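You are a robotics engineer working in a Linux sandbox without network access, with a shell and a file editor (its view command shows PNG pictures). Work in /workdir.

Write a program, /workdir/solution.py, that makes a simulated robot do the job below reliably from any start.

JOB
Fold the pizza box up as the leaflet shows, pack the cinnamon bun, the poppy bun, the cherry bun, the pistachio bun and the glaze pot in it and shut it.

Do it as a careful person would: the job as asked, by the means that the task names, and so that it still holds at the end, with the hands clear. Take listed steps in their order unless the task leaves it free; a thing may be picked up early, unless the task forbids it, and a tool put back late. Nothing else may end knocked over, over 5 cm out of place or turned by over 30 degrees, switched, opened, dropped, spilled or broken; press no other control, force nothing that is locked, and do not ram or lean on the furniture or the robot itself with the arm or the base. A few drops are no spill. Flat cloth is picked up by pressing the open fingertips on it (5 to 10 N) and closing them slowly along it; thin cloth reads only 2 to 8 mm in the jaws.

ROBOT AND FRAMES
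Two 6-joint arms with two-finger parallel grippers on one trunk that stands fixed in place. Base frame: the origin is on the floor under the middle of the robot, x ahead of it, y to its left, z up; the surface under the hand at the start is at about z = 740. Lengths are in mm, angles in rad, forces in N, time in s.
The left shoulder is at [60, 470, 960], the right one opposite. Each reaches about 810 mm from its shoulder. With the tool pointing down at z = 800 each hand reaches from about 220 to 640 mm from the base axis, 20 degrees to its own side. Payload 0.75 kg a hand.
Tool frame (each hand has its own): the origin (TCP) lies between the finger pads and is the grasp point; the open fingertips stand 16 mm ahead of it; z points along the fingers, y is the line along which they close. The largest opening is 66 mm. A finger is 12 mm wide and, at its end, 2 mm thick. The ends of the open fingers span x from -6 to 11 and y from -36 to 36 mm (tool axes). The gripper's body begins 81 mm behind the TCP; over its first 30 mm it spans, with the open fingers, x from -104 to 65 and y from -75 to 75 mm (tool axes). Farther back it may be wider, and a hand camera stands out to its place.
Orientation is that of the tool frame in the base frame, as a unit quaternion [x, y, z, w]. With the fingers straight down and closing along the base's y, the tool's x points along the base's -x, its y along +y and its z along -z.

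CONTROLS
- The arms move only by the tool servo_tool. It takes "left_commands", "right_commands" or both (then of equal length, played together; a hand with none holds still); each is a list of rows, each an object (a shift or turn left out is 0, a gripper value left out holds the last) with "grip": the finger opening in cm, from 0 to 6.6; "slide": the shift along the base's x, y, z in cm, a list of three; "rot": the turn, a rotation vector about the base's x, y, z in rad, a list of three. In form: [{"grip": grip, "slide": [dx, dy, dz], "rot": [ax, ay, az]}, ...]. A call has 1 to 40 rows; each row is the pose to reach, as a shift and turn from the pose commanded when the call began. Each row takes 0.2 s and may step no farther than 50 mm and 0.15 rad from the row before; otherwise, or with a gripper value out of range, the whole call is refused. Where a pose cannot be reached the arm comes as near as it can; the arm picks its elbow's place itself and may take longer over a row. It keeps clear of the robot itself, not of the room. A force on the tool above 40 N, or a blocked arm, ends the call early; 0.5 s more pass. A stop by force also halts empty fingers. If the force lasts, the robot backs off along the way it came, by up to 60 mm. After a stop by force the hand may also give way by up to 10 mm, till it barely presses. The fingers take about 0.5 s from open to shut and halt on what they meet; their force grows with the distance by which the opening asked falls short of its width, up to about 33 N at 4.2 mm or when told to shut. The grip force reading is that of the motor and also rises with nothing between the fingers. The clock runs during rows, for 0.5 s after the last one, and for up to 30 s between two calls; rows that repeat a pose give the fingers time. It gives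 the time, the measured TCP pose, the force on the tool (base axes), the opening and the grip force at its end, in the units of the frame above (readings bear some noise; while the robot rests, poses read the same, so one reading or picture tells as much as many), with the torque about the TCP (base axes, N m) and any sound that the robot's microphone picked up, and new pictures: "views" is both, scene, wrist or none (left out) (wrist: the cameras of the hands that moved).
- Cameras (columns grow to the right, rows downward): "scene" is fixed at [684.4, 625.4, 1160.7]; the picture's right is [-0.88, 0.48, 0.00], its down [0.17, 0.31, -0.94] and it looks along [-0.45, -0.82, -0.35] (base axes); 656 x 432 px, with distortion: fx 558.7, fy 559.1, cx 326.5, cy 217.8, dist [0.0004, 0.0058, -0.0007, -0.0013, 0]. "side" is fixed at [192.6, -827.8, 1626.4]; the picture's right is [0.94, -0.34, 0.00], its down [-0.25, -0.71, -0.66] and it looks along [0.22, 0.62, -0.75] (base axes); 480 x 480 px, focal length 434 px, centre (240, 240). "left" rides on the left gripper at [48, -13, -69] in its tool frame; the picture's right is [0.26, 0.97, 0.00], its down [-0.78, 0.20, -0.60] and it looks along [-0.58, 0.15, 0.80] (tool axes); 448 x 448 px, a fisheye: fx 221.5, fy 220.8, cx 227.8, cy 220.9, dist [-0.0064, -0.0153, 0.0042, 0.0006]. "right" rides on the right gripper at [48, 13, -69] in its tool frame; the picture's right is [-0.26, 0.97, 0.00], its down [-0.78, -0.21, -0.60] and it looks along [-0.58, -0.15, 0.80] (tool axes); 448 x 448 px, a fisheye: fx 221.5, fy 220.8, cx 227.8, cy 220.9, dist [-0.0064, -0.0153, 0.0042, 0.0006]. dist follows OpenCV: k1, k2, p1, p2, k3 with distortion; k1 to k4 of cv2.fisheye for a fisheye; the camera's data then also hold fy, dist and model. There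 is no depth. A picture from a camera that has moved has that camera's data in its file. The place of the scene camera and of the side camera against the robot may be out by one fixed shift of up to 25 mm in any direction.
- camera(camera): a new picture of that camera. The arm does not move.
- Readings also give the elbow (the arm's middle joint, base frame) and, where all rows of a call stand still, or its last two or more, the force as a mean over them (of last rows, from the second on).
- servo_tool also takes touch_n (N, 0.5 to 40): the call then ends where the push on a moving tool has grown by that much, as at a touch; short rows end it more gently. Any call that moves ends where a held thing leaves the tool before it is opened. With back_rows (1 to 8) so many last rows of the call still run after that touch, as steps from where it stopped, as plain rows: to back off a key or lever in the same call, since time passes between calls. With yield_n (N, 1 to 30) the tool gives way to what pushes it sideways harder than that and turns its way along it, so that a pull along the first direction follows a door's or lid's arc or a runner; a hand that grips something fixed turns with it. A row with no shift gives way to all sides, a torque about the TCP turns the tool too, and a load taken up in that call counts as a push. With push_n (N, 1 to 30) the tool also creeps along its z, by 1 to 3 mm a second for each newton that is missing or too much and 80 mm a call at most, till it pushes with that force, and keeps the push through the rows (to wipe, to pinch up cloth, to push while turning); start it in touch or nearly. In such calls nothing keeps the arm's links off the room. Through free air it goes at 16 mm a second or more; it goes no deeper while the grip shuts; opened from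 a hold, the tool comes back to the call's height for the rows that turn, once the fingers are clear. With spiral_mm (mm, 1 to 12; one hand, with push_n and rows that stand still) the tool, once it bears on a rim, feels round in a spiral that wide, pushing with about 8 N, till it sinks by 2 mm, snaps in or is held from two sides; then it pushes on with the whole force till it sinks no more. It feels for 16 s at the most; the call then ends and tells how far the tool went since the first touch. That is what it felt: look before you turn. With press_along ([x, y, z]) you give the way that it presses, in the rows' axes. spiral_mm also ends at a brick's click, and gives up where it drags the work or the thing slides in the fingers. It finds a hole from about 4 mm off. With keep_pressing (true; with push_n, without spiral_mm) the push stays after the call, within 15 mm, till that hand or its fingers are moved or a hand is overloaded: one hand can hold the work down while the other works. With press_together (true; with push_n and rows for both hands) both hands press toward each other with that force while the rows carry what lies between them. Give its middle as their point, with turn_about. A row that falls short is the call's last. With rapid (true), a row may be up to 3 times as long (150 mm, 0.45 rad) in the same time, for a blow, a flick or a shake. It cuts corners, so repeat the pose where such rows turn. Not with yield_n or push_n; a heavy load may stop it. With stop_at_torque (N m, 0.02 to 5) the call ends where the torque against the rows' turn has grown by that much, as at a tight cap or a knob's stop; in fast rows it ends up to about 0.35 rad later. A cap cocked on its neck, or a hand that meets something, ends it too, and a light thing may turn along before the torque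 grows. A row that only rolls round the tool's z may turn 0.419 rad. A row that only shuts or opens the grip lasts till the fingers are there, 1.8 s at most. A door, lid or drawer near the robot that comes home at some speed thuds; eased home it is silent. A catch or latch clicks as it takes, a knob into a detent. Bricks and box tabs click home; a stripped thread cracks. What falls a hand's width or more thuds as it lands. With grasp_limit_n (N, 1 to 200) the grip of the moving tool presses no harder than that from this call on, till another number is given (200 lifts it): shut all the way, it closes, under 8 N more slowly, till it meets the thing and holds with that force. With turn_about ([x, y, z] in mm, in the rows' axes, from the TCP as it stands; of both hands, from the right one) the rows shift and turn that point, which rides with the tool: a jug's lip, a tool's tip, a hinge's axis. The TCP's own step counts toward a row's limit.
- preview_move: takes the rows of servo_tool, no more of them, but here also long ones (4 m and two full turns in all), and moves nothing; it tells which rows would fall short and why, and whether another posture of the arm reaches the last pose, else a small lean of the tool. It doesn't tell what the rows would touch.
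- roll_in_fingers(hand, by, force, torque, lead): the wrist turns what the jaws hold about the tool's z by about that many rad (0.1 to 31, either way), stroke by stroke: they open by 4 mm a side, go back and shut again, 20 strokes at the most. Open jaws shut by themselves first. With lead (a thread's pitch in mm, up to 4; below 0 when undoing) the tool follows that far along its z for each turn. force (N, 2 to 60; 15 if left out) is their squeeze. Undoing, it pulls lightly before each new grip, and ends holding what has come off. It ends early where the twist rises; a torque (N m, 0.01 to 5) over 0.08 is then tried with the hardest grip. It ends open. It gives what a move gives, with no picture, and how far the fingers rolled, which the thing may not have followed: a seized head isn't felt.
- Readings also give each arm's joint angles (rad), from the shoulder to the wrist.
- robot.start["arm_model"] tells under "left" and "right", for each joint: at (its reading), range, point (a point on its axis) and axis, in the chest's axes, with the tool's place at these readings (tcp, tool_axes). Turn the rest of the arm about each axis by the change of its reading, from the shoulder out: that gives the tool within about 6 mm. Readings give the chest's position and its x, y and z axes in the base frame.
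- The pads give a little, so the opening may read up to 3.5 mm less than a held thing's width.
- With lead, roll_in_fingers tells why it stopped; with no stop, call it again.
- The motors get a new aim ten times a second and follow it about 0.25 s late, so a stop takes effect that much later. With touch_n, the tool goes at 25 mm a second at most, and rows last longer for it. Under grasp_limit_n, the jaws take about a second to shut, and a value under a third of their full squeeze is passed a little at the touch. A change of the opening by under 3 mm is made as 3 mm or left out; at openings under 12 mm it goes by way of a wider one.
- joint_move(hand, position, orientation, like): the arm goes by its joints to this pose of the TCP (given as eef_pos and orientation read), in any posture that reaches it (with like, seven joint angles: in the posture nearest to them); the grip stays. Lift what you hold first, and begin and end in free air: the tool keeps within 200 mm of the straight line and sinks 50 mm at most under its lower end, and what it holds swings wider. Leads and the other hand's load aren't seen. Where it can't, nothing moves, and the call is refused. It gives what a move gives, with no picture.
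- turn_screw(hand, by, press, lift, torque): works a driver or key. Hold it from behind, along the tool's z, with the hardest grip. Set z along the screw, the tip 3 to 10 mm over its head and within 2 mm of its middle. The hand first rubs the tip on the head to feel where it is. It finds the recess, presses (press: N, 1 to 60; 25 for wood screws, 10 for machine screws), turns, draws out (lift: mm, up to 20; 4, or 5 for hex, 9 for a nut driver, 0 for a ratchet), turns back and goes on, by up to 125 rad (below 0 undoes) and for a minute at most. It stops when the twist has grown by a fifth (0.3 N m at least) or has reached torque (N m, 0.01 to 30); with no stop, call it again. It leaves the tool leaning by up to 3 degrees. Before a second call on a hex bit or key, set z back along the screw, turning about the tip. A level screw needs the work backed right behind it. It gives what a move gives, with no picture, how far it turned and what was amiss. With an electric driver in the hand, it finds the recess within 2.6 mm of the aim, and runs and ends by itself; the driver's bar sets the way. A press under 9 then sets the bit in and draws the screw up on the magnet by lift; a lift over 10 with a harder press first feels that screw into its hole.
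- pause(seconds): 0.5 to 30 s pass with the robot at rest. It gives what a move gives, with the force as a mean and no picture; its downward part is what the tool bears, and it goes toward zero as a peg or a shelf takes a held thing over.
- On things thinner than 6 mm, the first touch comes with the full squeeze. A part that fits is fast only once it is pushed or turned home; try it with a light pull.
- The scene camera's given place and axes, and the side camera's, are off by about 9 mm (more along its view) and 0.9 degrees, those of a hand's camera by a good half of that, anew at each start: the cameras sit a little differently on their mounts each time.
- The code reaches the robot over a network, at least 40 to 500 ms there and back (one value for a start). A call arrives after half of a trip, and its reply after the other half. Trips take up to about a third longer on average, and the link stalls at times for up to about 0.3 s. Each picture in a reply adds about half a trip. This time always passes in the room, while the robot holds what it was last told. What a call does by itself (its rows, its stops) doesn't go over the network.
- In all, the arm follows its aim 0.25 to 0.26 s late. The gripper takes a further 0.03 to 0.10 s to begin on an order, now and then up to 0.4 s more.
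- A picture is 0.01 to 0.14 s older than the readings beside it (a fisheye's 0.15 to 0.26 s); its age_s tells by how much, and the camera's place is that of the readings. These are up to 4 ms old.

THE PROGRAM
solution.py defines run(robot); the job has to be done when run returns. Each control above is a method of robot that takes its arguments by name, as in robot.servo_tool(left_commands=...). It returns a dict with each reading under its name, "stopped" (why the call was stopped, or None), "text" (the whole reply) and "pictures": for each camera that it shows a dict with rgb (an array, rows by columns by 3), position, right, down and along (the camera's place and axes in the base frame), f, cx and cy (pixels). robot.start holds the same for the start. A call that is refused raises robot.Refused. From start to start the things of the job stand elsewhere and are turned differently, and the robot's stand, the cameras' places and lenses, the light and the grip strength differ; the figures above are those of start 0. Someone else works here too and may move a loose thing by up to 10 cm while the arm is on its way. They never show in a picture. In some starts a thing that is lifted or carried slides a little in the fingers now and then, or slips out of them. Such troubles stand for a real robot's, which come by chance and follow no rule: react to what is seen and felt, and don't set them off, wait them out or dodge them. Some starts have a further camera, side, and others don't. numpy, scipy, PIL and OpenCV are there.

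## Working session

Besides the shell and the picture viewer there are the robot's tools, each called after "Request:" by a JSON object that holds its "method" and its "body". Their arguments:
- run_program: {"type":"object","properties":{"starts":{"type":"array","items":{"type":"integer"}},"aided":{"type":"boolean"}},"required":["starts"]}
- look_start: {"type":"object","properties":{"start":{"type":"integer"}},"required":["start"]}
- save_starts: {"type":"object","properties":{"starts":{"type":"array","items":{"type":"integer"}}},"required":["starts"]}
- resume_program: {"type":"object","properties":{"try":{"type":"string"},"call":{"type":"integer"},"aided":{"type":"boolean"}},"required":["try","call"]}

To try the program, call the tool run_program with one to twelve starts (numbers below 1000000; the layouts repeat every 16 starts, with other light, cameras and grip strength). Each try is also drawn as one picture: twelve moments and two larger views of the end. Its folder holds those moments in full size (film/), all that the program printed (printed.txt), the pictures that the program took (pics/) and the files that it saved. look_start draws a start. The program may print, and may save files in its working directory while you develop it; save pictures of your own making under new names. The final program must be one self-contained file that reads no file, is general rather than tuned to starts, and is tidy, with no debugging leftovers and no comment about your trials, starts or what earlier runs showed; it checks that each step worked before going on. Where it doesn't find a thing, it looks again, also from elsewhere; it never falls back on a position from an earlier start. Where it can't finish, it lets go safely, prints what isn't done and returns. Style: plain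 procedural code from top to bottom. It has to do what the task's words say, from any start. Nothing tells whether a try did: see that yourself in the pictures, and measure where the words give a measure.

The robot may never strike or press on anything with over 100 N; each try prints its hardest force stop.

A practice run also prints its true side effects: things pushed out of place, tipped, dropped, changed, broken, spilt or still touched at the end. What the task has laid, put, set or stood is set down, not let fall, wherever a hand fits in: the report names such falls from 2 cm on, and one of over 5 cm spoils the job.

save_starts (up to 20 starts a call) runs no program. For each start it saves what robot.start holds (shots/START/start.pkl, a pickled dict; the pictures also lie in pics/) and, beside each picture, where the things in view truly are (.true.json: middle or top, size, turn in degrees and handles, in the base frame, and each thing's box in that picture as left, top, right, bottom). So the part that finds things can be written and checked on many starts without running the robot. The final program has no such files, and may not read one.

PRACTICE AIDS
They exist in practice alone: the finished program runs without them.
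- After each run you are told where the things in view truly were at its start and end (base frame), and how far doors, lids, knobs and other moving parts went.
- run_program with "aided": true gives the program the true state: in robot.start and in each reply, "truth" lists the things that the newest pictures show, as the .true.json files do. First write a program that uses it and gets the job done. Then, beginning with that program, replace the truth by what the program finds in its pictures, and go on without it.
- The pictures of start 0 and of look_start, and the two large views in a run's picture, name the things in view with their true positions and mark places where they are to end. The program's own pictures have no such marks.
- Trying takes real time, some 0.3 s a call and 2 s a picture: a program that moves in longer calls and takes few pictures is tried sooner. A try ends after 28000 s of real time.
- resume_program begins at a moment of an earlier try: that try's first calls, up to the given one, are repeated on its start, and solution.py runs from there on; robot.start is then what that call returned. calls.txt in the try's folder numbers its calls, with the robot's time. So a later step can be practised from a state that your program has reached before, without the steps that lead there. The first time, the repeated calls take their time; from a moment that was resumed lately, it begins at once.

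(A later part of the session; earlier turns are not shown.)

```bash
cd /workdir && ls && wc -l core.py see.py look.py fold.py pack.py main.py dbg.py && cat mk.sh && cat core.py
```

```text
cal1.py
cal1_lib.py
cal2.py
cam.py
core.py
dbg.py
ed.py
fit0.py
fold.py
keep
kin.py
lib0.py
look.py
main.py
mk.sh
mock.py
mont.py
nt.sh
off.py
pack.py
pics
plot.py
pm.py
pr.sh
res.py
rnd.py
runs
see.py
shots
solution.py
start0
tmp
  330 core.py
  221 see.py
  206 look.py
  477 fold.py
  368 pack.py
   41 main.py
   98 dbg.py
 1741 total
#!/bin/bash
cd /workdir; cat core.py see.py look.py fold.py pack.py main.py dbg.py tmp/blob.py $1 > solution.py; python3 -m pyflakes solution.py 2>/dev/null | head; python3 -c "import ast;ast.parse(open('solution.py').read())"
import re
from contextlib import suppress
from itertools import product
import numpy as np
import cv2
from scipy.ndimage import map_coordinates, gaussian_filter1d
from scipy.optimize import least_squares
from scipy.spatial.transform import Rotation

TABLE = 740.0
UP = np.array([0.0, 0.0, 1.0])
TIP = 16.0
JOINT_LO = np.array([-3.054, -1.815, 0.035, -3.054, -1.832, -3.054])
JOINT_HI = np.array([3.054, 1.221, 3.106, 3.054, 2.199, 3.054])
JOINT_STIFFNESS = np.array([150.0, 260.0, 430.0, 62.0, 100.0, 14.0])
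GEAR_LOSS = np.array([0.0, 0.35, 0.35, 0.0, 0.0, 0.0])
SHOULDER = {"left": (60.0, 470.0), "right": (60.0, -470.0)}
ARM = {}
NOW = {}


class Stuck(Exception):
    """The job can't be carried on."""


class Hindered(Exception):
    """A move was stopped, or is beyond the arm."""


def unit(v):
    v = np.asarray(v, float)
    return v / np.linalg.norm(v)


def rot_x(a):
    return np.array([[1, 0, 0], [0, np.cos(a), -np.sin(a)], [0, np.sin(a), np.cos(a)]])


def rot_y(a):
    return np.array([[np.cos(a), 0, np.sin(a)], [0, 1, 0], [-np.sin(a), 0, np.cos(a)]])


def rot_z(a):
    return np.array([[np.cos(a), -np.sin(a), 0], [np.sin(a), np.cos(a), 0], [0, 0, 1]])


def turn(rotvec):
    return Rotation.from_rotvec(rotvec).as_matrix()


def turn_between(R0, R1):
    return Rotation.from_matrix(R1 @ R0.T).as_rotvec()


def tool_axes(along, closing):
    z = unit(along)
    y = unit(np.asarray(closing, float) - z * (z @ closing))
    return np.column_stack([np.cross(y, z), y, z])


def forward(hand, q, jacobian=False):
    """Fingertip pose of an ideal arm at the joint angles q."""
    s = -1 if hand == "left" else 1
    shoulder = np.array([60.0, -470.0 * s, 960.0])
    R1 = rot_z(s * q[0])
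    R2 = R1 @ rot_y(q[1])
    elbow = shoulder + R2 @ [59.7, 0, 300]
    R3 = R2 @ rot_y(q[2])
    wrist = elbow + 300 * R3[:, 2]
    R4 = R3 @ rot_z(s * q[3])
    R = R4 @ rot_y(q[4]) @ rot_z(s * q[5])
    tip = wrist + (199.7 + TIP) * R[:, 2]
    if not jacobian:
        return tip, R
    axes = np.array([s * UP, R1[:, 1], R1[:, 1], s * R3[:, 2], R4[:, 1], s * R[:, 2]])
    return np.cross(axes, tip - np.array([shoulder, shoulder, elbow, wrist, wrist, wrist])).T


def inverse(hand, tip, R):
    """Joint angles of an ideal arm for a fingertip pose, or None beyond its reach."""
    s = -1 if hand == "left" else 1
    w = tip - (199.7 + TIP) * R[:, 2] - [60.0, -470.0 * s, 960.0]
    upper, fore, kink = np.hypot(59.7, 300), 300.0, np.arctan2(59.7, 300)
    c = (w @ w - upper ** 2 - fore ** 2) / (2 * upper * fore)
    if abs(c) > 1:
        return None
    bend, heading = np.arccos(c), np.arctan2(w[1], w[0])
    q2 = np.arctan2(np.hypot(w[0], w[1]), w[2]) - np.arctan2(fore * np.sin(bend), upper + fore * c) - kink
    M = (rot_z(heading) @ rot_y(q2 + bend + kink)).T @ R
    return np.array([s * heading, q2, bend + kink, s * np.arctan2(M[1, 2], M[0, 2]),
                     np.arccos(np.clip(M[2, 2], -1, 1)), s * np.arctan2(M[2, 1], -M[2, 0])])


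def true_pose(hand, q=None, cal=None):
    """Calibrated fingertip pose. cal: joint offsets (6), shift of the arm (3), camera shift (3) and turn (3)."""
    cal = ARM[hand]["cal"] if cal is None else cal
    tip, R = forward(hand, (ARM[hand]["q"] if q is None else q) + cal[:6])
    return tip + cal[6:9], R


def joints_for(hand, tip, R):
    cal = ARM[hand]["cal"]
    q = inverse(hand, np.asarray(tip, float) - cal[6:9], R)
    return None if q is None else q - cal[:6]


def joint_lag(hand, q, side):
    """Reading minus command that friction leaves; side is +1 for a joint that was rising, -1 for a falling one."""
    radius, lever = 306 * np.sin(q[1] + 0.196) + 300 * np.sin(q[1] + q[2]), -forward(hand, q, True)[2]
    rising = np.array([-2.7, 0.0254 * radius - 7.1, -2.7, 0.04 * lever[3] - 2.7, -3.5, -4.3])
    falling = np.array([2.7, 0.087 * radius + 3.9, 0.029 * lever[2] + 4.9, 0.05 * lever[3] + 1, 4.0, 2.2])
    return (rising * (1 + side) + falling * (1 - side)) / 2000


def take(reply):
    NOW["reply"] = reply
    NOW["clicks"] += sum(line.count("click") for line in reply["text"].split("\n") if line.startswith("heard"))
    for hand, arm in ARM.items():
        arm["q"] = np.array(reply[hand + "_joint angles"], float)[[0, 1, 3, 4, 5, 6]]
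        arm["width"] = reply[hand + "_grip_width"]
    return reply


def in_rows(poses):
    """Puts poses in between wherever a step from one to the next is too long for a row."""
    rows = {hand: [] for hand in poses}
    for i in range(len(next(iter(poses.values())))):
        ends = {hand: (poses[hand][i - 1] if i else ARM[hand]["sent"], poses[hand][i]) for hand in poses}
        parts = 1 + int(max(max(np.linalg.norm(b[0] - a[0]) / 48, np.linalg.norm(turn_between(a[1], b[1])) / 0.145) for a, b in ends.values()))
        for hand, (a, b) in ends.items():
            rows[hand] += [(a[0] + (b[0] - a[0]) * u, turn(turn_between(a[1], b[1]) * u) @ a[1], b[2]) for u in np.arange(1, parts + 1) / parts]
    return rows


def send(commands, carrying=False, **options):
    """Plays equally long lists of (joint command, opening) for one or both hands.
    Card that yields in the jaws reads as a lost hold, which counts only while something is carried."""
    rows = {hand: [forward(hand, q) + (grip,) for q, grip in steps] for hand, steps in commands.items()}
    rows = {hand: [(tip - TIP * R[:, 2], R, grip) for tip, R, grip in poses] for hand, poses in rows.items()}
    while all(rows.values()):
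        rows, call, done = in_rows(rows), dict(options), 40
        for hand, poses in rows.items():
            p0, R0 = ARM[hand]["sent"]
            call[hand + "_commands"] = [{"slide": ((p - p0) / 10).tolist(), "rot": turn_between(R0, R).tolist(), "grip": grip / 10}
                                        for p, R, grip in poses[:40]]
            ARM[hand]["sent"] = poses[:40][-1][:2]
        reply = take(NOW["robot"].servo_tool(**call))
        short = [hand for hand in ARM if reply["stopped"] or hand + " hand out of reach" in reply["text"]]
        for hand in short:
            ARM[hand]["sent"] = np.array(reply[hand + "_eef_pos"], float), Rotation.from_quat(reply[hand + "_orientation"]).as_matrix()
            ARM[hand]["unsure"] = True
        yielded = re.search(r"stopped in row (\d+).*held thing left", reply["text"])
        if yielded and not carrying:
            note("~")
            done = min(int(yielded.group(1)), len(next(iter(rows.values()))) - 1)
        elif short:
            note("SHORT %s" % [l[:130] for l in reply["text"].split("\n") if "out of reach" in l or "stopped" in l])
            for hand in short:
                ARM[hand]["aim"], ARM[hand]["trim"] = true_pose(hand), np.zeros(6)
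            raise Hindered
        rows = {hand: poses[done:] for hand, poses in rows.items()}


def step(tip, R, grip=None, force=None):
    return np.asarray(tip, float), R, grip, force


def follow(paths, **options):
    """Moves the hands along lists of steps, one a row, making up for joint friction and adding the forces asked.
    The fingers answer sooner than the arm, so they get their orders a row later."""
    count = max(len(path) + (path[-1][2] not in (None, path[-2][2] if len(path) > 1 else ARM[hand]["grip"])) for hand, path in paths.items())
    commands = {}
    for hand, path in paths.items():
        arm = ARM[hand]
        before = joints_for(hand, *arm["aim"])
        before = arm["q"] if before is None else before
        commands[hand] = []
        for tip, R, grip, force in path + path[-1:] * (count - len(path)):
            q = joints_for(hand, tip, R)
            if q is None:
                note("NOREACH")
                raise Hindered
            arm["side"] = np.clip(arm["side"] + (q - before) / 0.0015, -1, 1)
            arm["trim"] = arm["trim"] * np.exp(-np.abs(q - before) / 0.03)
            command = q - joint_lag(hand, q, arm["side"]) + arm["trim"]
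            if force is not None:
                command = command + forward(hand, q, True).T @ force / 1000 / JOINT_STIFFNESS * (1 - GEAR_LOSS * arm["side"])
            commands[hand].append((command, arm["grip"]))
            arm["grip"] = arm["grip"] if grip is None else float(np.clip(grip, 0, 66))
            before = q
        arm["aim"] = path[-1][:2]
    send(commands, **options)


def line(start, end, speed=120, grip=None, force=None):
    """Steps from one pose to another at about that many mm a second."""
    (p0, R0), (p1, R1) = start[:2], end[:2]
    p1, spin = np.asarray(p1, float), turn_between(R0, R1)
    count = int(np.ceil(max(np.linalg.norm(p1 - p0) / (0.2 * speed), np.linalg.norm(spin) / min(0.125, speed / 600), 0.5)))
    return [step(p0 + (p1 - p0) * u, turn(spin * u) @ R0, grip, force) for u in np.arange(1, count + 1) / count]


def move(hand, tip, R=None, speed=120, grip=None, force=None, hold=0, **options):
    aim = ARM[hand]["aim"]
    path = line(aim, (tip, aim[1] if R is None else R), speed, grip, force)
    follow({hand: path + path[-1:] * hold}, **options)


def wait(seconds):
    return take(NOW["robot"].pause(seconds=seconds))


def settle(hand, tolerance=1.2, tries=3):
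    """In free air, trims the joint commands till the fingertips are at their aim."""
    arm = ARM[hand]
    for _ in range(tries):
        if np.linalg.norm(true_pose(hand)[0] - arm["aim"][0]) < tolerance:
            return
        miss = joints_for(hand, *arm["aim"]) - arm["q"]
        off = np.abs(miss) > 0.0012
        onward = off & (miss * arm["side"] > 0)
        arm["trim"] = np.where(onward, arm["trim"] + np.clip(miss, -0.02, 0.02), np.where(off, 0, arm["trim"]))
        arm["side"] = np.where(off, np.sign(miss), arm["side"])
        follow({hand: [step(*arm["aim"])] * 2})


def jump(hand, tip, R):
    """Goes by the joints to a pose in free air; the commanded pose is known exactly afterwards."""
    arm = ARM[hand]
    q = joints_for(hand, tip, R)
    arm["side"], arm["trim"] = np.sign(q - arm["q"]), np.zeros(6)
    command = q - joint_lag(hand, q, arm["side"])
    p, Rc = forward(hand, command)
    p = p - TIP * Rc[:, 2]
    try:
        take(NOW["robot"].joint_move(hand=hand, position=p.tolist(), orientation=Rotation.from_matrix(Rc).as_quat().tolist(),
                                     like=np.insert(command, 2, 0).tolist()))
    except NOW["robot"].Refused:
        note("REFUSED")
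        return
    arm["sent"], arm["aim"], arm["unsure"] = (p, Rc), (np.asarray(tip, float), R), False


def begin(robot):
    NOW.update(robot=robot, clicks=0)
    for hand in ("left", "right"):
        ARM[hand] = {"cal": np.zeros(15), "side": np.zeros(6), "trim": np.zeros(6), "grip": 66.0, "unsure": True}
    take(robot.start)
    for hand, arm in ARM.items():
        arm["aim"] = true_pose(hand)
        arm["sent"] = (arm["aim"][0] - TIP * arm["aim"][1][:, 2], arm["aim"][1])
        picture, R = robot.start["pictures"][hand], Rotation.from_quat(robot.start[hand + "_orientation"]).as_matrix()
        axes = Rotation.from_matrix(np.column_stack([picture[key] for key in ("right", "down", "along")])).as_matrix()
        arm["mount"] = R.T @ axes, R.T @ np.subtract(picture["position"], robot.start[hand + "_eef_pos"]) - TIP * UP


# Balls that cover a hand, in tool axes from its fingertips, with their radii.
HAND_BALLS = np.array([(0, 34, -26, 25), (0, -34, -26, 25), (0, 30, -92, 51), (0, -30, -92, 51), (-82, 0, -135, 37), (56, 0, -96, 13), (0, 0, -171, 44)], float)


def hand_points(width):
    """Points all over the outside of a hand, in tool axes from its fingertips."""
    fingers = [(x, s * (width / 2 + y), -d) for d in range(0, 81, 5) for s in (1, -1)
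               for x in np.linspace(-1.5 - 0.49 * d, 8.5 + 0.2 * d, 3) for y in (0, 2 + 0.364 * d)]
    rail = [(x, y, -89) for x in (-20, 20) for y in range(-77, 78, 7)]
    camera = [(x, y, -84) for x in range(40, 65, 6) for y in (-30, 0, 30)]
    back = [(x, y, -110) for x in range(-106, -40, 6) for y in (-25, 25)]
    return np.array(fingers + rail + camera + back, float)


def body_gap(tip, R):
    """How far a hand keeps from the robot's bench and from the feet of its arms."""
    x, y, z = (tip + HAND_BALLS[:, :3] @ R.T).T
    beside, above = np.array([x - 180, np.hypot(x - 60, np.abs(y) - 470) - 112]), np.array([z - 842, z - 905])
    return (np.where(np.minimum(beside, above) > 0, np.hypot(beside, above), np.maximum(beside, above)) - HAND_BALLS[:, 3]).min()


def leeway(hand, path):
    """How well a path can be followed: the least distance from a joint's end in rad, below zero if it can't."""
    least, before = 1.0, None
    for tip, R in (s[:2] for s in path):
        q = joints_for(hand, tip, R)
        if q is None or (before is not None and np.abs(q - before).max() > 2.0):
            return -1.0
        least = min(least, (q - JOINT_LO).min() - 0.06, (JOINT_HI - q).min() - 0.06, q[4] - 0.25, (q[2] - 0.35) / 2, body_gap(tip, R) / 100)
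        before = q
    return least


def travel(hand, tip, R, grip=None, height=TABLE + 130, carrying=False):
    """Up, across at a safe height and down to a pose in free air. On the way across all joints turn evenly."""
    (here, R_here), there = ARM[hand]["aim"][:2], np.asarray(tip, float)
    up, over = np.r_[here[:2], max(height, here[2])], np.r_[there[:2], max(height, there[2])]
    first, last = (next((q for q in (joints_for(hand, high + (low - high) * u, axes) for u in (0, 0.3, 0.6, 1)) if q is not None), None)
                   for high, low, axes in ((up, here, R_here), (over, there, R)))
    if first is None or last is None:
        raise Hindered
    (up, _), (over, _) = true_pose(hand, first), true_pose(hand, last)
    pace = 0.5 if carrying else 1
    count = int(max(np.linalg.norm(over - up) / 40, np.abs(last - first).max() / 0.13) / pace) + 1
    across = []
    for u in np.arange(1, count + 1) / count:
        point, axes = true_pose(hand, first + (last - first) * u)
        raised = np.r_[point[:2], max(point[2], up[2] + (over[2] - up[2]) * u)]
        across.append(step(point if joints_for(hand, raised, axes) is None else raised, axes, grip))
    rise = line((here, R_here), (up, R_here), 150 * pace)
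    if ARM[hand]["unsure"]:
        follow({hand: rise}, carrying=carrying)
        jump(hand, up, R_here)
        rise = []
    follow({hand: rise + across + line((over, R), (there, R), 150 * pace, grip)}, carrying=carrying)


def draw_back(hand):
    """A hand that is down at its work opens a little and backs out, along its fingers or else by the shoulder."""
    arm = ARM[hand]
    tip, R = arm["aim"] = true_pose(hand)
    for end in ((tip - 50 * R[:, 2], R), true_pose(hand, arm["q"] - [0, 0.12, 0, 0, 0, 0])) if tip[2] < TABLE + 200 else ():
        with suppress(Hindered):
            return follow({hand: [step(*arm["aim"], arm["width"] + 12)] * 4 + line(arm["aim"], end, 50)})


def attempt(work, *details):
    """Does a piece of work and tells whether it ran to its end; if not, the hands draw back."""
    with suppress(Hindered):
        work(*details)
        return True
    for hand in ("right", "left"):
        draw_back(hand)
    return False
```

```bash
cd /workdir && cat fold.py
```

```text
# Flaps that are raised off the table: the middle of the crease, the way the flap points, its width, and the places
# along the crease where a hand may take it.
FLAPS = {"right side": ((91.5, 0), (1, 0), 53.0, (0, -40, 40)), "left side": ((-91.5, 0), (-1, 0), 53.0, (0, -40, 40)),
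         "right wing": ((87, 258), (1, 0), 44.5, (0, -25, 25)), "left wing": ((-87, 258), (-1, 0), 44.5, (0, -25, 25)),
         "flap": ((0, 333.4), (0, 1), 44.3, (0, -35, 35)),
         "wall top": ((0, -149.5), (0, -1), 56.0, (0,)), "front wall": ((0, -96.5), (0, -1), 56.0, (0, -25, -50))}


def finger_at(point, R, offset, grip=None, force=None):
    """The step that puts the jaws' lowest corner, offset mm along their closing line, at a point."""
    return step(point - R @ [3.5 - 5 * np.tanh(12 * R[2, 0]), offset, 0], R, grip, force)


def flap_step(hold, tilt, u, z, offset, grip=None, press=0.0):
    """The hand tilts inward over a flap's crease. The point of the jaws that lies offset mm inward of their middle
    is u mm outside the crease and z mm over the table."""
    name, flip, lean, along = hold
    (x, y), (dx, dy) = FLAPS[name][:2]
    out = box_way(dx, dy)
    R = tool_axes(np.sin(tilt) * out - np.cos(tilt) * UP, flip * out) @ rot_y(lean)
    return finger_at(on_box(x + along * dy, y + along * dx, z) + u * out, R, -flip * offset, grip, -press * UP)


def flap_gap(steps, width):
    """How far the hand keeps from the lid's raised flap in these steps."""
    x, y, z = np.concatenate([(tip + hand_points(width) @ R.T - BOX["at"]) @ rot_z(BOX["yaw"]) for tip, R, _, _ in steps]).T
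    return np.max([np.abs(x) - 80, np.abs(y - 335) - 4, z - 47], axis=0).min()


def flap_hold(name, poses, hand="right", most_lean=1.0):
    """The best way for a hand to go through these poses at a flap, and its leeway; more lean than wanted counts as less leeway."""
    best = (-np.inf, -1.0, None)
    for lean, along, flip in product((0, -0.17, 0.17, -0.35, 0.35, -0.5, 0.5), FLAPS[name][3], (1, -1)):
        hold, cost, unwanted = (name, flip, lean, along), 0.15 * abs(lean) + abs(along) / 2000, 0.29 * max(abs(lean) - most_lean, 0)
        if best[0] <= 0.12 - cost - unwanted:
            steps = [flap_step(hold, *pose) for pose in poses]
            room = min(leeway(hand, steps), 0.12, (flap_gap(steps, 2 * poses[0][3]) - 2) / 50 if "wing" in name else 1) - unwanted
            best = max(best, (room - cost, room, hold))
    return best[2], best[1]


def bite_hold(name, top):
    return flap_hold(name, [(-0.08, -5, 70, 33), (-0.12, -5, 3, 33)] + [(t, -18, 3, 30) for t in (top / 3, top / 1.5, top)], most_lean=0)


def pinch_hold(name, top):
    bending = [(t, -r * np.sin(t), r * np.cos(t), 0) for t, r in ((0, 28), (top / 2, 28), (top, 28), (top - 0.8, 85))]
    return flap_hold(name, [(0, 25, 65, 0), (0, 25, 10, 0)] + bending, most_lean=0.2)


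def come_down(pose, grip, clear=20):
    """Brings the right hand to just over a pose, trims it there and lowers it."""
    travel("right", pose[0] + clear * UP, pose[1], grip, TABLE + 110)
    settle("right")
    move("right", pose[0], speed=50)


def tilt_at(name):
    along = true_pose("right")[1][:, 2]
    return np.arctan2(along @ box_way(*FLAPS[name][1]), -along[2])


def outer_finger(name):
    """How far the right hand's outer fingertip is outside a flap's crease, and how high."""
    (tip, R), out = true_pose("right"), box_way(*FLAPS[name][1])
    point = tip + np.sign(R[:, 1] @ out) * R[:, 1] * ARM["right"]["width"] / 2
    return (point - on_box(*FLAPS[name][0])) @ out, point[2]


def bite(name, squeeze, flat):
    """The outer finger slides up to the flap's edge, the inner one stands on the card inside the crease, and the hand
    squeezes and tilts, which lifts the edge. A steep flap is taken with a short span, or it would clamp itself in the
    open jaws as it springs back. Before the hand rises it rolls back on the standing fingertip, which frees that."""
    arm, size, angle = ARM["right"], FLAPS[name][2], max(ANGLE[name], 0)
    top = np.radians(33 if flat else 48)
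    hold = bite_hold(name, top)[0]
    reach = size * np.cos(angle) + 2 * np.sin(angle)
    width, hover = min(OPEN, reach + (18 if angle < 0.4 else 63 - size)), 0 if flat else min(12 * angle, 3)
    inset, level, weight = width - reach, -0.04 + min(angle / 4, 0.05) * (not flat), max(22, 1.65 * squeeze)
    tilts = np.r_[-0.02, 0.02, np.linspace(0, top, int(top / 0.08) + 1)[1:]]

    def sliding(u, press):
        return flap_step(hold, -0.085, reach + u, hover, -width / 2, width, press * flat)

    def standing(tilt, w, grip, press=weight):
        return flap_step(hold, tilt, -inset - 5, CARD, w / 2, grip, press)

    def spans(inside):
        rise = np.minimum(np.sin(angle) + (3 + inside * np.sin(tilts)) / size, 0.8)
        return size * np.sqrt(1 - rise ** 2) + inside * np.cos(tilts)
    come_down(sliding(8, 3), width, 15 + size * np.sin(angle))
    follow({"right": [sliding(u, 3) for u in (8, 8, 5, 2, -1, -4, -5)]})
    for u in (-9, -13, -17):
        if outer_finger(name)[0] > reach - 1.5:
            note("u%.0f" % (outer_finger(name)[0] - reach))
            follow({"right": [sliding(u, 1)] * 2})
    if flat:
        follow({"right": [sliding(-5, 18)] * 2})
        ground = outer_finger(name)[1]
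        for _ in range(4):
            follow({"right": [standing(level, width, width, 20)] * 2})
            gap = outer_finger(name)[1] - ground
            note("g%.1f" % gap)
            if gap > 0.15:
                level -= (gap - 0.2) / width
                break
            level += 0.015
    follow({"right": [standing(level, width, width)] * 2 + [standing(level, width - 1, reach + 2)] * 4}, grasp_limit_n=squeeze)
    note("c%.0f" % (arm["width"] - width))
    widths = spans(np.clip(arm["width"] + 1.5 - reach, 1, inset))
    widths += np.linspace(arm["width"] - widths[0], -3 * top, len(tilts))
    follow({"right": [standing(t, w, least, weight - 8 * t) for t, w, least in zip(tilts, widths, spans(4) - 2)]})
    wait(4)
    note("t%.0f/%.0f" % (arm["width"] - widths[-1], spans(4)[-1] - 2 - widths[-1]), name)
    tilt = tilt_at(name)
    path = [standing(tilt, w, w, 6) for w in np.linspace(arm["width"], OPEN, 5)] + [standing(tilt * u, OPEN, OPEN, 8) for u in (1, 0.9, 0.8, 0.7, 0.65, 0.65)]
    path += [flap_step(hold, 0.65 * tilt, -inset - 5, CARD + z, OPEN / 2) for z in (0, 6, 12, 20)]
    path += [flap_step(hold, 0.65 * tilt * (1 - u), (inset + 12) * min(2 * u, 1) - inset - 5, CARD + 20 + 12 * u, OPEN / 2) for u in np.arange(1, 6) / 5]
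    follow({"right": path})
    move("right", arm["aim"][0] + 50 * UP)


def pinch_over(name, top):
    """Stands a half raised flap upright between the fingers and holds it bent far inward, so that it springs back to upright."""
    arm, size, angle = ARM["right"], FLAPS[name][2], ANGLE[name]
    hold, overlap = pinch_hold(name, top)[0], 0.34 * size
    high = max(0.9 * size + 2 - overlap, 30)
    low = np.clip(size * np.sin(angle) + 2 - overlap, CARD + 1, high)
    inner, outer = (low - 3) / np.tan(angle) - 2, size * np.cos(angle) + 2
    middle = (inner + outer) / 2
    come_down(flap_step(hold, 0, middle, low, 0), abs(outer - inner) + 16, overlap + 15)
    follow({"right": [flap_step(hold, 0, middle, low, 0, 0)] * 3
            + [flap_step(hold, 0, middle * (1 - u), low + (high - low) * u, 0, 0) for u in np.linspace(0, 1, 9)[1:]]
            + [flap_step(hold, 0, 0, high, 0, 0)] * 2 + [flap_step(hold, 0, 0, high - 2, 0, 0, 6)] * 2}, grasp_limit_n=200)
    note("r%.1f" % arm["width"], name)
    radius = true_pose("right")[0][2] - TABLE - 1.5
    top = min(top, np.arctan((radius + 86 * np.cos(hold[2]) - 20 * np.sin(abs(hold[2]))) / 77))

    def pinched(t, press):
        return flap_step(hold, t, -radius * np.sin(t), 1.5 + radius * np.cos(t), 0, 0, press)
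    if 0.8 < arm["width"] < 4:
        follow({"right": [pinched(t, 6) for t in np.linspace(0, top, 10)] + [pinched(top, 6)]})
        wait(7)
        note("o", name)
        follow({"right": [pinched(t, 2) for t in np.linspace(tilt_at(name), top - 0.8, 7)]})
        ANGLE[name] = 0.635 * (top + 1.4)
    move("right", arm["aim"][0], grip=30 if arm["width"] < 4 else OPEN, hold=3)
    move("right", arm["aim"][0] - 60 * arm["aim"][1][:, 2])


def ear_step(corner, flip, degrees, width, z=CARD, press=0.0):
    """One finger stands on the floor inside a corner; the other is swung round it, from outside the side wall inward.
    The hand first leans back, so that the standing finger props the side wall, and at the end away from that wall."""
    sx, sy = corner

    def ahead(a):
        return box_way(-sx * np.sin(np.radians(a)), sy * np.cos(np.radians(a)))
    way, bias = ahead(degrees - 90), 0.08 * flip * sx * sy
    lean = np.interp(degrees, (75, 150), (-0.1, 0.27)) + bias
    upright = np.interp(-bias, (-0.1, 0.27), (75, 150))
    R = tool_axes(0.06 * way - np.tan(lean) * ahead(degrees) - UP, flip * way)
    point = on_box(65.5 * sx, 51.7 * sy, z) - 5 * (1 - np.tanh(12 * lean)) * ahead(upright)
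    return finger_at(point, R, -flip * width / 2, width if width > 3 else 0, -press * UP)


EAR_SWEEP = [(a, np.interp(a, (66, 80, 95, 120, 135, 150), (66, 57, 44, 25, 14, 2))) for a in range(30, 151, 6)]


def ear_hold(corner):
    return max((leeway("right", [ear_step(corner, flip, *EAR_SWEEP[0], 75)] + [ear_step(corner, flip, *s) for s in EAR_SWEEP[::2]]), flip)
               for flip in (1, -1))[::-1]


def fold_ear(corner):
    arm = ARM["right"]
    flip, room = ear_hold(corner)
    travel("right", *ear_step(corner, flip, *EAR_SWEEP[0], 75)[:2], OPEN, TABLE + 90)
    settle("right")
    follow({"right": line(arm["aim"], ear_step(corner, flip, *EAR_SWEEP[0]), 70) + [ear_step(corner, flip, *EAR_SWEEP[0], press=18)] * 2})
    for i in range(0, len(EAR_SWEEP), 4):
        follow({"right": [ear_step(corner, flip, *s, press=20) for s in EAR_SWEEP[i:i + 4]]}, grasp_limit_n=200)
        note("%.0f" % np.linalg.norm(NOW["reply"]["right_force"]))
    wait(5)
    note("e", corner)
    follow({"right": [ear_step(corner, flip, *s, press=12) for s in ((144, 11), (138, 19), (132, 27), (126, 34), (120, 41), (114, 47), (108, 53))]})
    move("right", arm["aim"][0] + 75 * UP)


def box_route(at, yaw):
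    """The box's places on the way to a new one."""
    count = int(max(np.linalg.norm(at - BOX["at"]) / 13, abs(yaw - BOX["yaw"]) / 0.04)) + 1
    return [{"at": BOX["at"] + (at - BOX["at"]) * u, "yaw": BOX["yaw"] + (yaw - BOX["yaw"]) * u} for u in np.arange(count + 1) / count]


def best_path(route, holds, pose):
    """The right hand's steps along the box's route, in the best of these holds, which are given with their costs."""
    rated = []
    for cost, hold in holds:
        path = []
        for place in route:
            BOX.update(place)
            path.append(pose(*hold))
        rated.append((min(leeway("right", path[::3] + path[-1:]), 0.12) - cost, len(rated), path))
    BOX.update(route[0])
    return max(rated)[2]


def haul(route, path):
    """Takes the box along its route; if the hand is stopped, the box has come as far as the hand."""
    try:
        follow({"right": path[:1] * 4 + path + path[-1:]}, grasp_limit_n=200)
    finally:
        BOX.update(route[np.argmin([np.linalg.norm(pose[0] - ARM["right"]["aim"][0]) for pose in path])])


def drag_box(route):
    """Presses the fingertips on the box's floor and draws it over the table."""
    def pose(closing, lean, spot):
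        return finger_at(on_box(0, spot, CARD), tool_axes(-UP, box_way(*closing)) @ rot_y(lean), 0, 20, -18 * UP)
    holds = product(((1, 0), (-1, 0), (0, 1), (0, -1)), (0, -0.3, 0.3), (0, 50))
    path = best_path(route, [(0.15 * abs(hold[1]) + hold[2] / 2000, hold) for hold in holds], pose)
    come_down(path[0], 20)
    haul(route, path)
    move("right", path[-1][0] + 70 * UP)


def slide_box(route, walls):
    """Takes one of these standing walls between the fingers and slides the box over the table. A loose wall is eased
    upright by that; a locked one is eased outward, where it leaves room for the lid's wing."""
    def pose(*hold):
        tilt = -0.05 if ANGLE["front wall"] > 1.4 else ANGLE[hold[0]] + 0.05 - np.pi / 2
        return flap_step(hold, tilt, -28 * np.sin(tilt), 28 * np.cos(tilt), 0, 0)
    holds = product(walls, (1, -1), (0, -0.3, 0.3), (0, -40, 40))
    path = best_path(route, [(0.15 * abs(hold[2]) + abs(hold[3]) / 2000, hold) for hold in holds], pose)
    tip, R = path[0][:2]
    travel("right", tip - 45 * R[:, 2], R, 40, TABLE + 110)
    settle("right")
    move("right", tip, speed=70)
    haul(route, path)
    move("right", path[-1][0], grip=30, hold=2)
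    move("right", path[-1][0] - 50 * path[-1][1][:, 2])


def room_at(needs, gap, at, yaw):
    """The least margin, in mm, with the box at these places. A need is a kind and a point of the box: the right or the
    left hand has to reach it, the table has to be under it, or it has to be clear; the card keeps a gap from other things."""
    def spots(points):
        return at[:, None] + np.array(points, float) @ rot_z(yaw).T
    card = (card_points()[::3] - BOX["at"]) @ rot_z(BOX["yaw"])
    margins = [charted("clear", spots(card)) - gap + 15 * (card[:, 2] > 20), charted("inside", spots([(80, -80, 0), (80, 80, 0), (0, 240, 0)]))]
    for kind, x, y in needs:
        spot = spots([(x, y, 0)])
        reach = np.hypot(spot[..., 0] - 60, spot[..., 1] - (470 if kind == "left" else -470))
        margins.append(615 - reach if kind == "left" else np.min([590 - reach, reach - 230, spot[..., 0] - 205], 0) if kind == "right" else charted(kind, spot))
    return np.hstack(margins).min(1)


def best_place(needs, gap, ease, turnable, pull):
    """The place and turn that leave the most room and ease, drawn toward the left shoulder by pull, on a way that is clear;
    None if the box stands about as well where it is."""
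    old = dict(BOX)
    places = np.stack(np.meshgrid(np.arange(300, 540, 6.0), np.arange(-420, 60, 6.0), [TABLE]), -1).reshape(-1, 3)
    yaws = np.pi + np.radians(np.arange(-18, 25, 6)) if turnable else np.array([old["yaw"]])
    cramped = min(room_at([], 3, old["at"][None], old["yaw"])[0], 0)

    def rate(at, yaw):
        way = np.min([room_at([], 3, old["at"] + (at - old["at"]) * u, old["yaw"] + (yaw - old["yaw"]) * u) for u in (0.25, 0.5, 0.75)], 0)
        return (np.minimum(room_at(needs, gap, at, yaw), 5 if pull else 40) + 3 * np.minimum(way - cramped, 0) - 25 * abs(yaw - np.pi)
                - 0.02 * np.linalg.norm(at - old["at"], axis=1) - pull * np.linalg.norm(at[:, :2] - SHOULDER["left"], axis=1))
    rates = np.array([rate(places, yaw) for yaw in yaws])
    best, found = rate(old["at"][None], old["yaw"])[0] + 250 * min(ease() - 0.12, 0) + 5, None
    for tries in range(150):
        i, j = np.unravel_index(rates.argmax(), rates.shape)
        if rates[i, j] <= best:
            break
        BOX.update(at=places[j], yaw=yaws[i])
        eased = rates[i, j] + 250 * min(ease() - 0.12, 0)
        if eased > best:
            best, found = eased, (places[j].copy(), yaws[i])
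        rates[np.hypot(100 * (yaws - yaws[i])[:, None], np.linalg.norm(places - places[j], axis=1)) < 17 + tries / 5] = -np.inf
    BOX.update(old)
    return found


def make_room(name, needs, gap, ease, enough=0.0, pull=0.0):
    """Moves the box, if it has too little room or the arms too little ease for the next piece of work, and looks at the
    named panel again."""
    for _ in range(3):
        walls = [wall for wall in ("right side", "left side") if ANGLE[wall] > 1.1]
        room = room_at(needs, gap, BOX["at"][None], BOX["yaw"])[0]
        if room > enough and ease() > 0.04 and (abs(BOX["yaw"] - np.pi) < 0.45 or not walls):
            return
        place = best_place(needs, gap, ease, bool(walls), pull)
        note("[room %.0f,%.2f%s]" % (room, ease(), ">%.0f to %d,%d y%.0f" % (room_at(needs, gap, place[0][None], place[1])[0], *place[0][:2], np.degrees(place[1])) if place else ""))
        if place is None or (np.linalg.norm(place[0] - BOX["at"]) + 150 * abs(place[1] - BOX["yaw"]) < 14 and ease() > -0.02):
            return
        if walls:
            attempt(slide_box, box_route(*place), walls)
        else:
            attempt(drag_box, box_route(*place))
        look_at(name, {})


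def raise_flap(name, least, top, squeeze, half=29):
    """Works at a flap till it keeps at least that many degrees: with bites up to the angle half, then with pinches, which
    tilt it top degrees past upright. The bites squeeze lightly once it is off the table, and harder while they don't lift it."""
    crease, out, size = np.array(FLAPS[name][0]), np.array(FLAPS[name][1]), FLAPS[name][2]
    needs = [("right", *crease), ("right", *crease + 0.6 * size * out), ("inside", *crease + (size + 14) * out), ("clear", *crease + (size + 36) * out)]
    enough, effort, top = 0, 1.0, np.radians(top)
    look_at(name, {name: (0, 30 if ANGLE[name] < 0.2 else 105)})
    for _ in range(24):
        if ANGLE[name] > np.radians(least):
            return
        low = ANGLE[name] < np.radians(half)
        make_room(name, needs, 18, lambda: min(pinch_hold(name, top)[1], bite_hold(name, 0.84)[1] if low else 1), enough)
        before, flat = ANGLE[name], ANGLE[name] < np.radians(6)
        done = attempt(bite, name, effort * (squeeze if flat else 6), flat) if low else attempt(pinch_over, name, top)
        look_at(name)
        effort = 1.0 if ANGLE[name] > (np.radians(6) if flat else before + 0.05) else min(1.13 * effort, 1.45)
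        enough, least = 0 if done else np.inf, least if low else least - 0.4
    raise Stuck("the %s does not stay up" % name)


def turn_ear_in(name):
    corner, enough = (1 if "right" in name else -1, 1 if "back" in name else -1), 0
    needs = [("right", 65 * corner[0], 52 * corner[1]), ("clear", 150 * corner[0], 80 * corner[1])]
    look_at(name, {name: (-9, 30)})
    for _ in range(5):
        make_room(name, needs, 8, lambda: ear_hold(corner)[1], enough)
        enough = 0 if attempt(fold_ear, corner) else 35
        look_at(name, {name: (-9, 105), PANELS[name][0]: (60, 96)})
        if ANGLE[name] > np.radians(72):
            return
    raise Stuck("the %s does not stay in" % name)


def floor_hold():
    """The step in which the right hand's fingertips hold the box's floor down, leaning back over the lid, and its leeway."""
    rated = []
    for lean in (0.5, 0.35):
        R = tool_axes(box_way(0, -np.sin(lean), -np.cos(lean)), box_way(1, 0))
        pose = finger_at(on_box(0, 5, CARD), R if R[:, 0] @ box_way(0, -1) > 0 else R @ rot_z(np.pi), 0, 40, -18 * UP)
        rated.append((pose, leeway("right", [pose])))
    return max(rated, key=lambda hold: min(hold[1], 0.1))


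def lifting(wall, grip=0, back=0):
    """The jaws hold the inner wall near its edge, while the front wall stands at that angle."""
    way = min(wall + ANGLE["wall top"], 1.71)
    return way - np.pi / 2, 53 * np.cos(wall) + (38 + back) * np.cos(way), 1.5 + 53 * np.sin(wall) + (38 + back) * np.sin(way), 0, grip


def ploughing(wall, gap=0, back=0):
    """The back of the inner finger lies under the top of the front wall, which stands at that angle."""
    slant = np.interp(wall, (0.6, 1.1), (0.62, 0.8))
    face = slant - 0.35
    offset = 3.5 + gap + max(0, 9 * np.sin(wall + face - np.pi / 2))
    u = 55 * np.cos(wall) + (back - 9) * np.sin(face) + offset * np.cos(face)
    z = 1.5 + 55 * np.sin(wall) + (back - 9) * np.cos(face) - offset * np.sin(face)
    return -slant, u, z, 7, 14, 0


def folding(degrees):
    """The outer finger props the upright front wall; the inner one has brought the inner wall round by that angle from flat."""
    slope, tilt, lever = np.radians(degrees), np.interp(degrees, (150, 215), (0.8, 0)), np.interp(degrees, (180, 250), (25, 39))
    u = -6.5 + lever * np.cos(slope) + 1.5 * np.sin(slope)
    z = np.interp(degrees, (145, 190), (58, 54)) + lever * np.sin(slope) - 1.5 * np.cos(slope)
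    width = (1.5 - u) / np.cos(tilt)
    return -tilt, u, z, width / 2, width, np.interp(degrees, (165, 220), (0, 6))


CLIMB = [(3, 50, 14), (3, 54, 14), (1.5, 57, 17), (-2, 60, 20), (-6, 62, 23), (-10, 64, 26), (-14, 66, 29), (-18, 68, 32), (-22, 70, 36), (-26, 71, 40)]


def roll_hold():
    return flap_hold("front wall", [lifting(0, back=45), lifting(0), lifting(1.25), ploughing(0.6, 12, 50), ploughing(0.6, 12)]
                     + [folding(degrees) for degrees in (150, 180, 215, 250)] + [(0, 1.5, 65, -15)], "left")


def left_through(hold, poses, **options):
    follow({"left": [flap_step(hold, *pose) for pose in poses]}, **options)


def left_to(hold, over, pose, grip):
    travel("left", *flap_step(hold, *over)[:2], grip, TABLE + 130)
    settle("left")
    move("left", flap_step(hold, *pose)[0], speed=60)


def crease_front(hold):
    """Takes the inner wall, which stands up from the front wall, and lifts that far enough to keep a slope."""
    arm, angle = ARM["left"], ANGLE["front wall"]
    left_to(hold, lifting(angle, back=45), lifting(angle), 34)
    left_through(hold, [lifting(angle)] * 5, grasp_limit_n=200)
    note("w%.1f" % arm["width"], "roll")
    if not 0.8 < arm["width"] < 4:
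        raise Hindered
    left_through(hold, [lifting(wall) for wall in np.linspace(angle, 1.25, 20)])
    wait(5)
    note("", "roll")
    left_through(hold, [lifting(wall) for wall in np.linspace(1.25, 0.7, 7)])
    ANGLE["front wall"] = 0.6
    move("left", arm["aim"][0], grip=34, hold=2)
    move("left", arm["aim"][0] - 40 * arm["aim"][1][:, 2])
    note("", "roll")


def fold_inner_wall(hold):
    """Pushes the front wall upright, climbs over it with one finger and folds the inner wall down over the ears."""
    angle = ANGLE["front wall"]
    left_to(hold, ploughing(angle, 12, 50), ploughing(angle, 8), 14)
    path = [ploughing(wall) for wall in np.linspace(angle, np.pi / 2, 12)]
    path += [(-0.8, u, z, width / 2, width, 0) for u, z, width in CLIMB] + [folding(degrees) for degrees in range(150, 251, 5)]
    for i in range(0, len(path), 4):
        left_through(hold, path[i:i + 4], grasp_limit_n=200)
        note("F%.0f:" % NOW["reply"]["left_force"][2], "roll")


def stroke_home(hold):
    """Closes the fingers on the double wall and strokes it down, harder each time, till its tabs click into the floor."""
    arm = ARM["left"]
    for squeeze in (9, 12, 15):
        for width in (18, 15, 12, 9, 7, 7):
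            left_through(hold, [(0, 1.5, 16, -max(width, arm["width"] - 2) / 2, min(width, arm["width"]) - 2, 3)] * 3, grasp_limit_n=200)
            note("w%.1f g%.0f:" % (arm["width"], NOW["reply"]["left_gripper_force"]), "roll")
            if arm["width"] < 10:
                break
        left_through(hold, [(0, 1.5, 16, -4.5, 0, 3)] * 3 + [(0, 1.5, z, -4.5, 0, 2 * squeeze) for z in (16, 14, 12, 10, 8, 8)], grasp_limit_n=squeeze)
        note("S w%.1f z%.1f F%.0f " % (arm["width"], true_pose("left")[0][2] - TABLE, NOW["reply"]["left_force"][2]), "roll")
        left_through(hold, [(0, 1.5, 9, -width / 2, width, 2) for width in (9, 14, 14, 18, 22)])
        note("", "heard")
        if NOW["clicks"] >= 2:
            break
    left_through(hold, [(0, 1.5, 12, -13, 30)] * 2 + [(0, 1.5, z, -11, 30) for z in (30, 48, 66)])


def roll_over():
    """The right hand holds the floor down while the left one does what is left to do at the front wall."""
    hold, pose = roll_hold()[0], floor_hold()[0]
    come_down(pose, 40, 30)
    follow({"right": [pose] * 3})
    if ANGLE["front wall"] < np.radians(25):
        crease_front(hold)
    if ANGLE["front wall"] < np.radians(80):
        fold_inner_wall(hold)
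    else:
        left_to(hold, (0, 1.5, 75, -12), (0, 1.5, 16, -12), 36)
    stroke_home(hold)
    move("right", ARM["right"]["aim"][0] + 90 * UP)


def calibrate_left():
    """Calibrates the left hand against the box, which has to stay where the right hand saw it."""
    for _ in range(3):
        before = BOX["at"].copy()
        good = calibrate(use_hand("left"), (-120, 0), 12)
        look_at("front wall", {})
        if good and np.linalg.norm(BOX["at"] - before) < 6:
            return
    raise Stuck("the left hand's camera can't be made to agree with the right one's")


def lock_front():
    needs = [("left", 50, -96.5), ("clear", 50, -160), ("clear", 0, -160), ("right", 0, 5)]
    NOW["clicks"] = 0
    for _ in range(6):
        make_room("front wall", needs, 0, lambda: min(roll_hold()[1], floor_hold()[1]), 20)
        calibrate_left()
        attempt(roll_over)
        if NOW["clicks"] >= 2:
            ANGLE.update({name: np.pi / 2 for name in PANELS if "front" in name or "side" in name or name in family("wall top")})
        look_at("front wall", {"front wall": (0, 96), "wall top": (40, 105), "inner wall": (0, 105)} if NOW["clicks"] < 2 else {"front wall": (40, 96)})
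        if NOW["clicks"] >= 2 and ANGLE["front wall"] > np.radians(82):
            return
    raise Stuck("the front wall's tabs don't click home")
```

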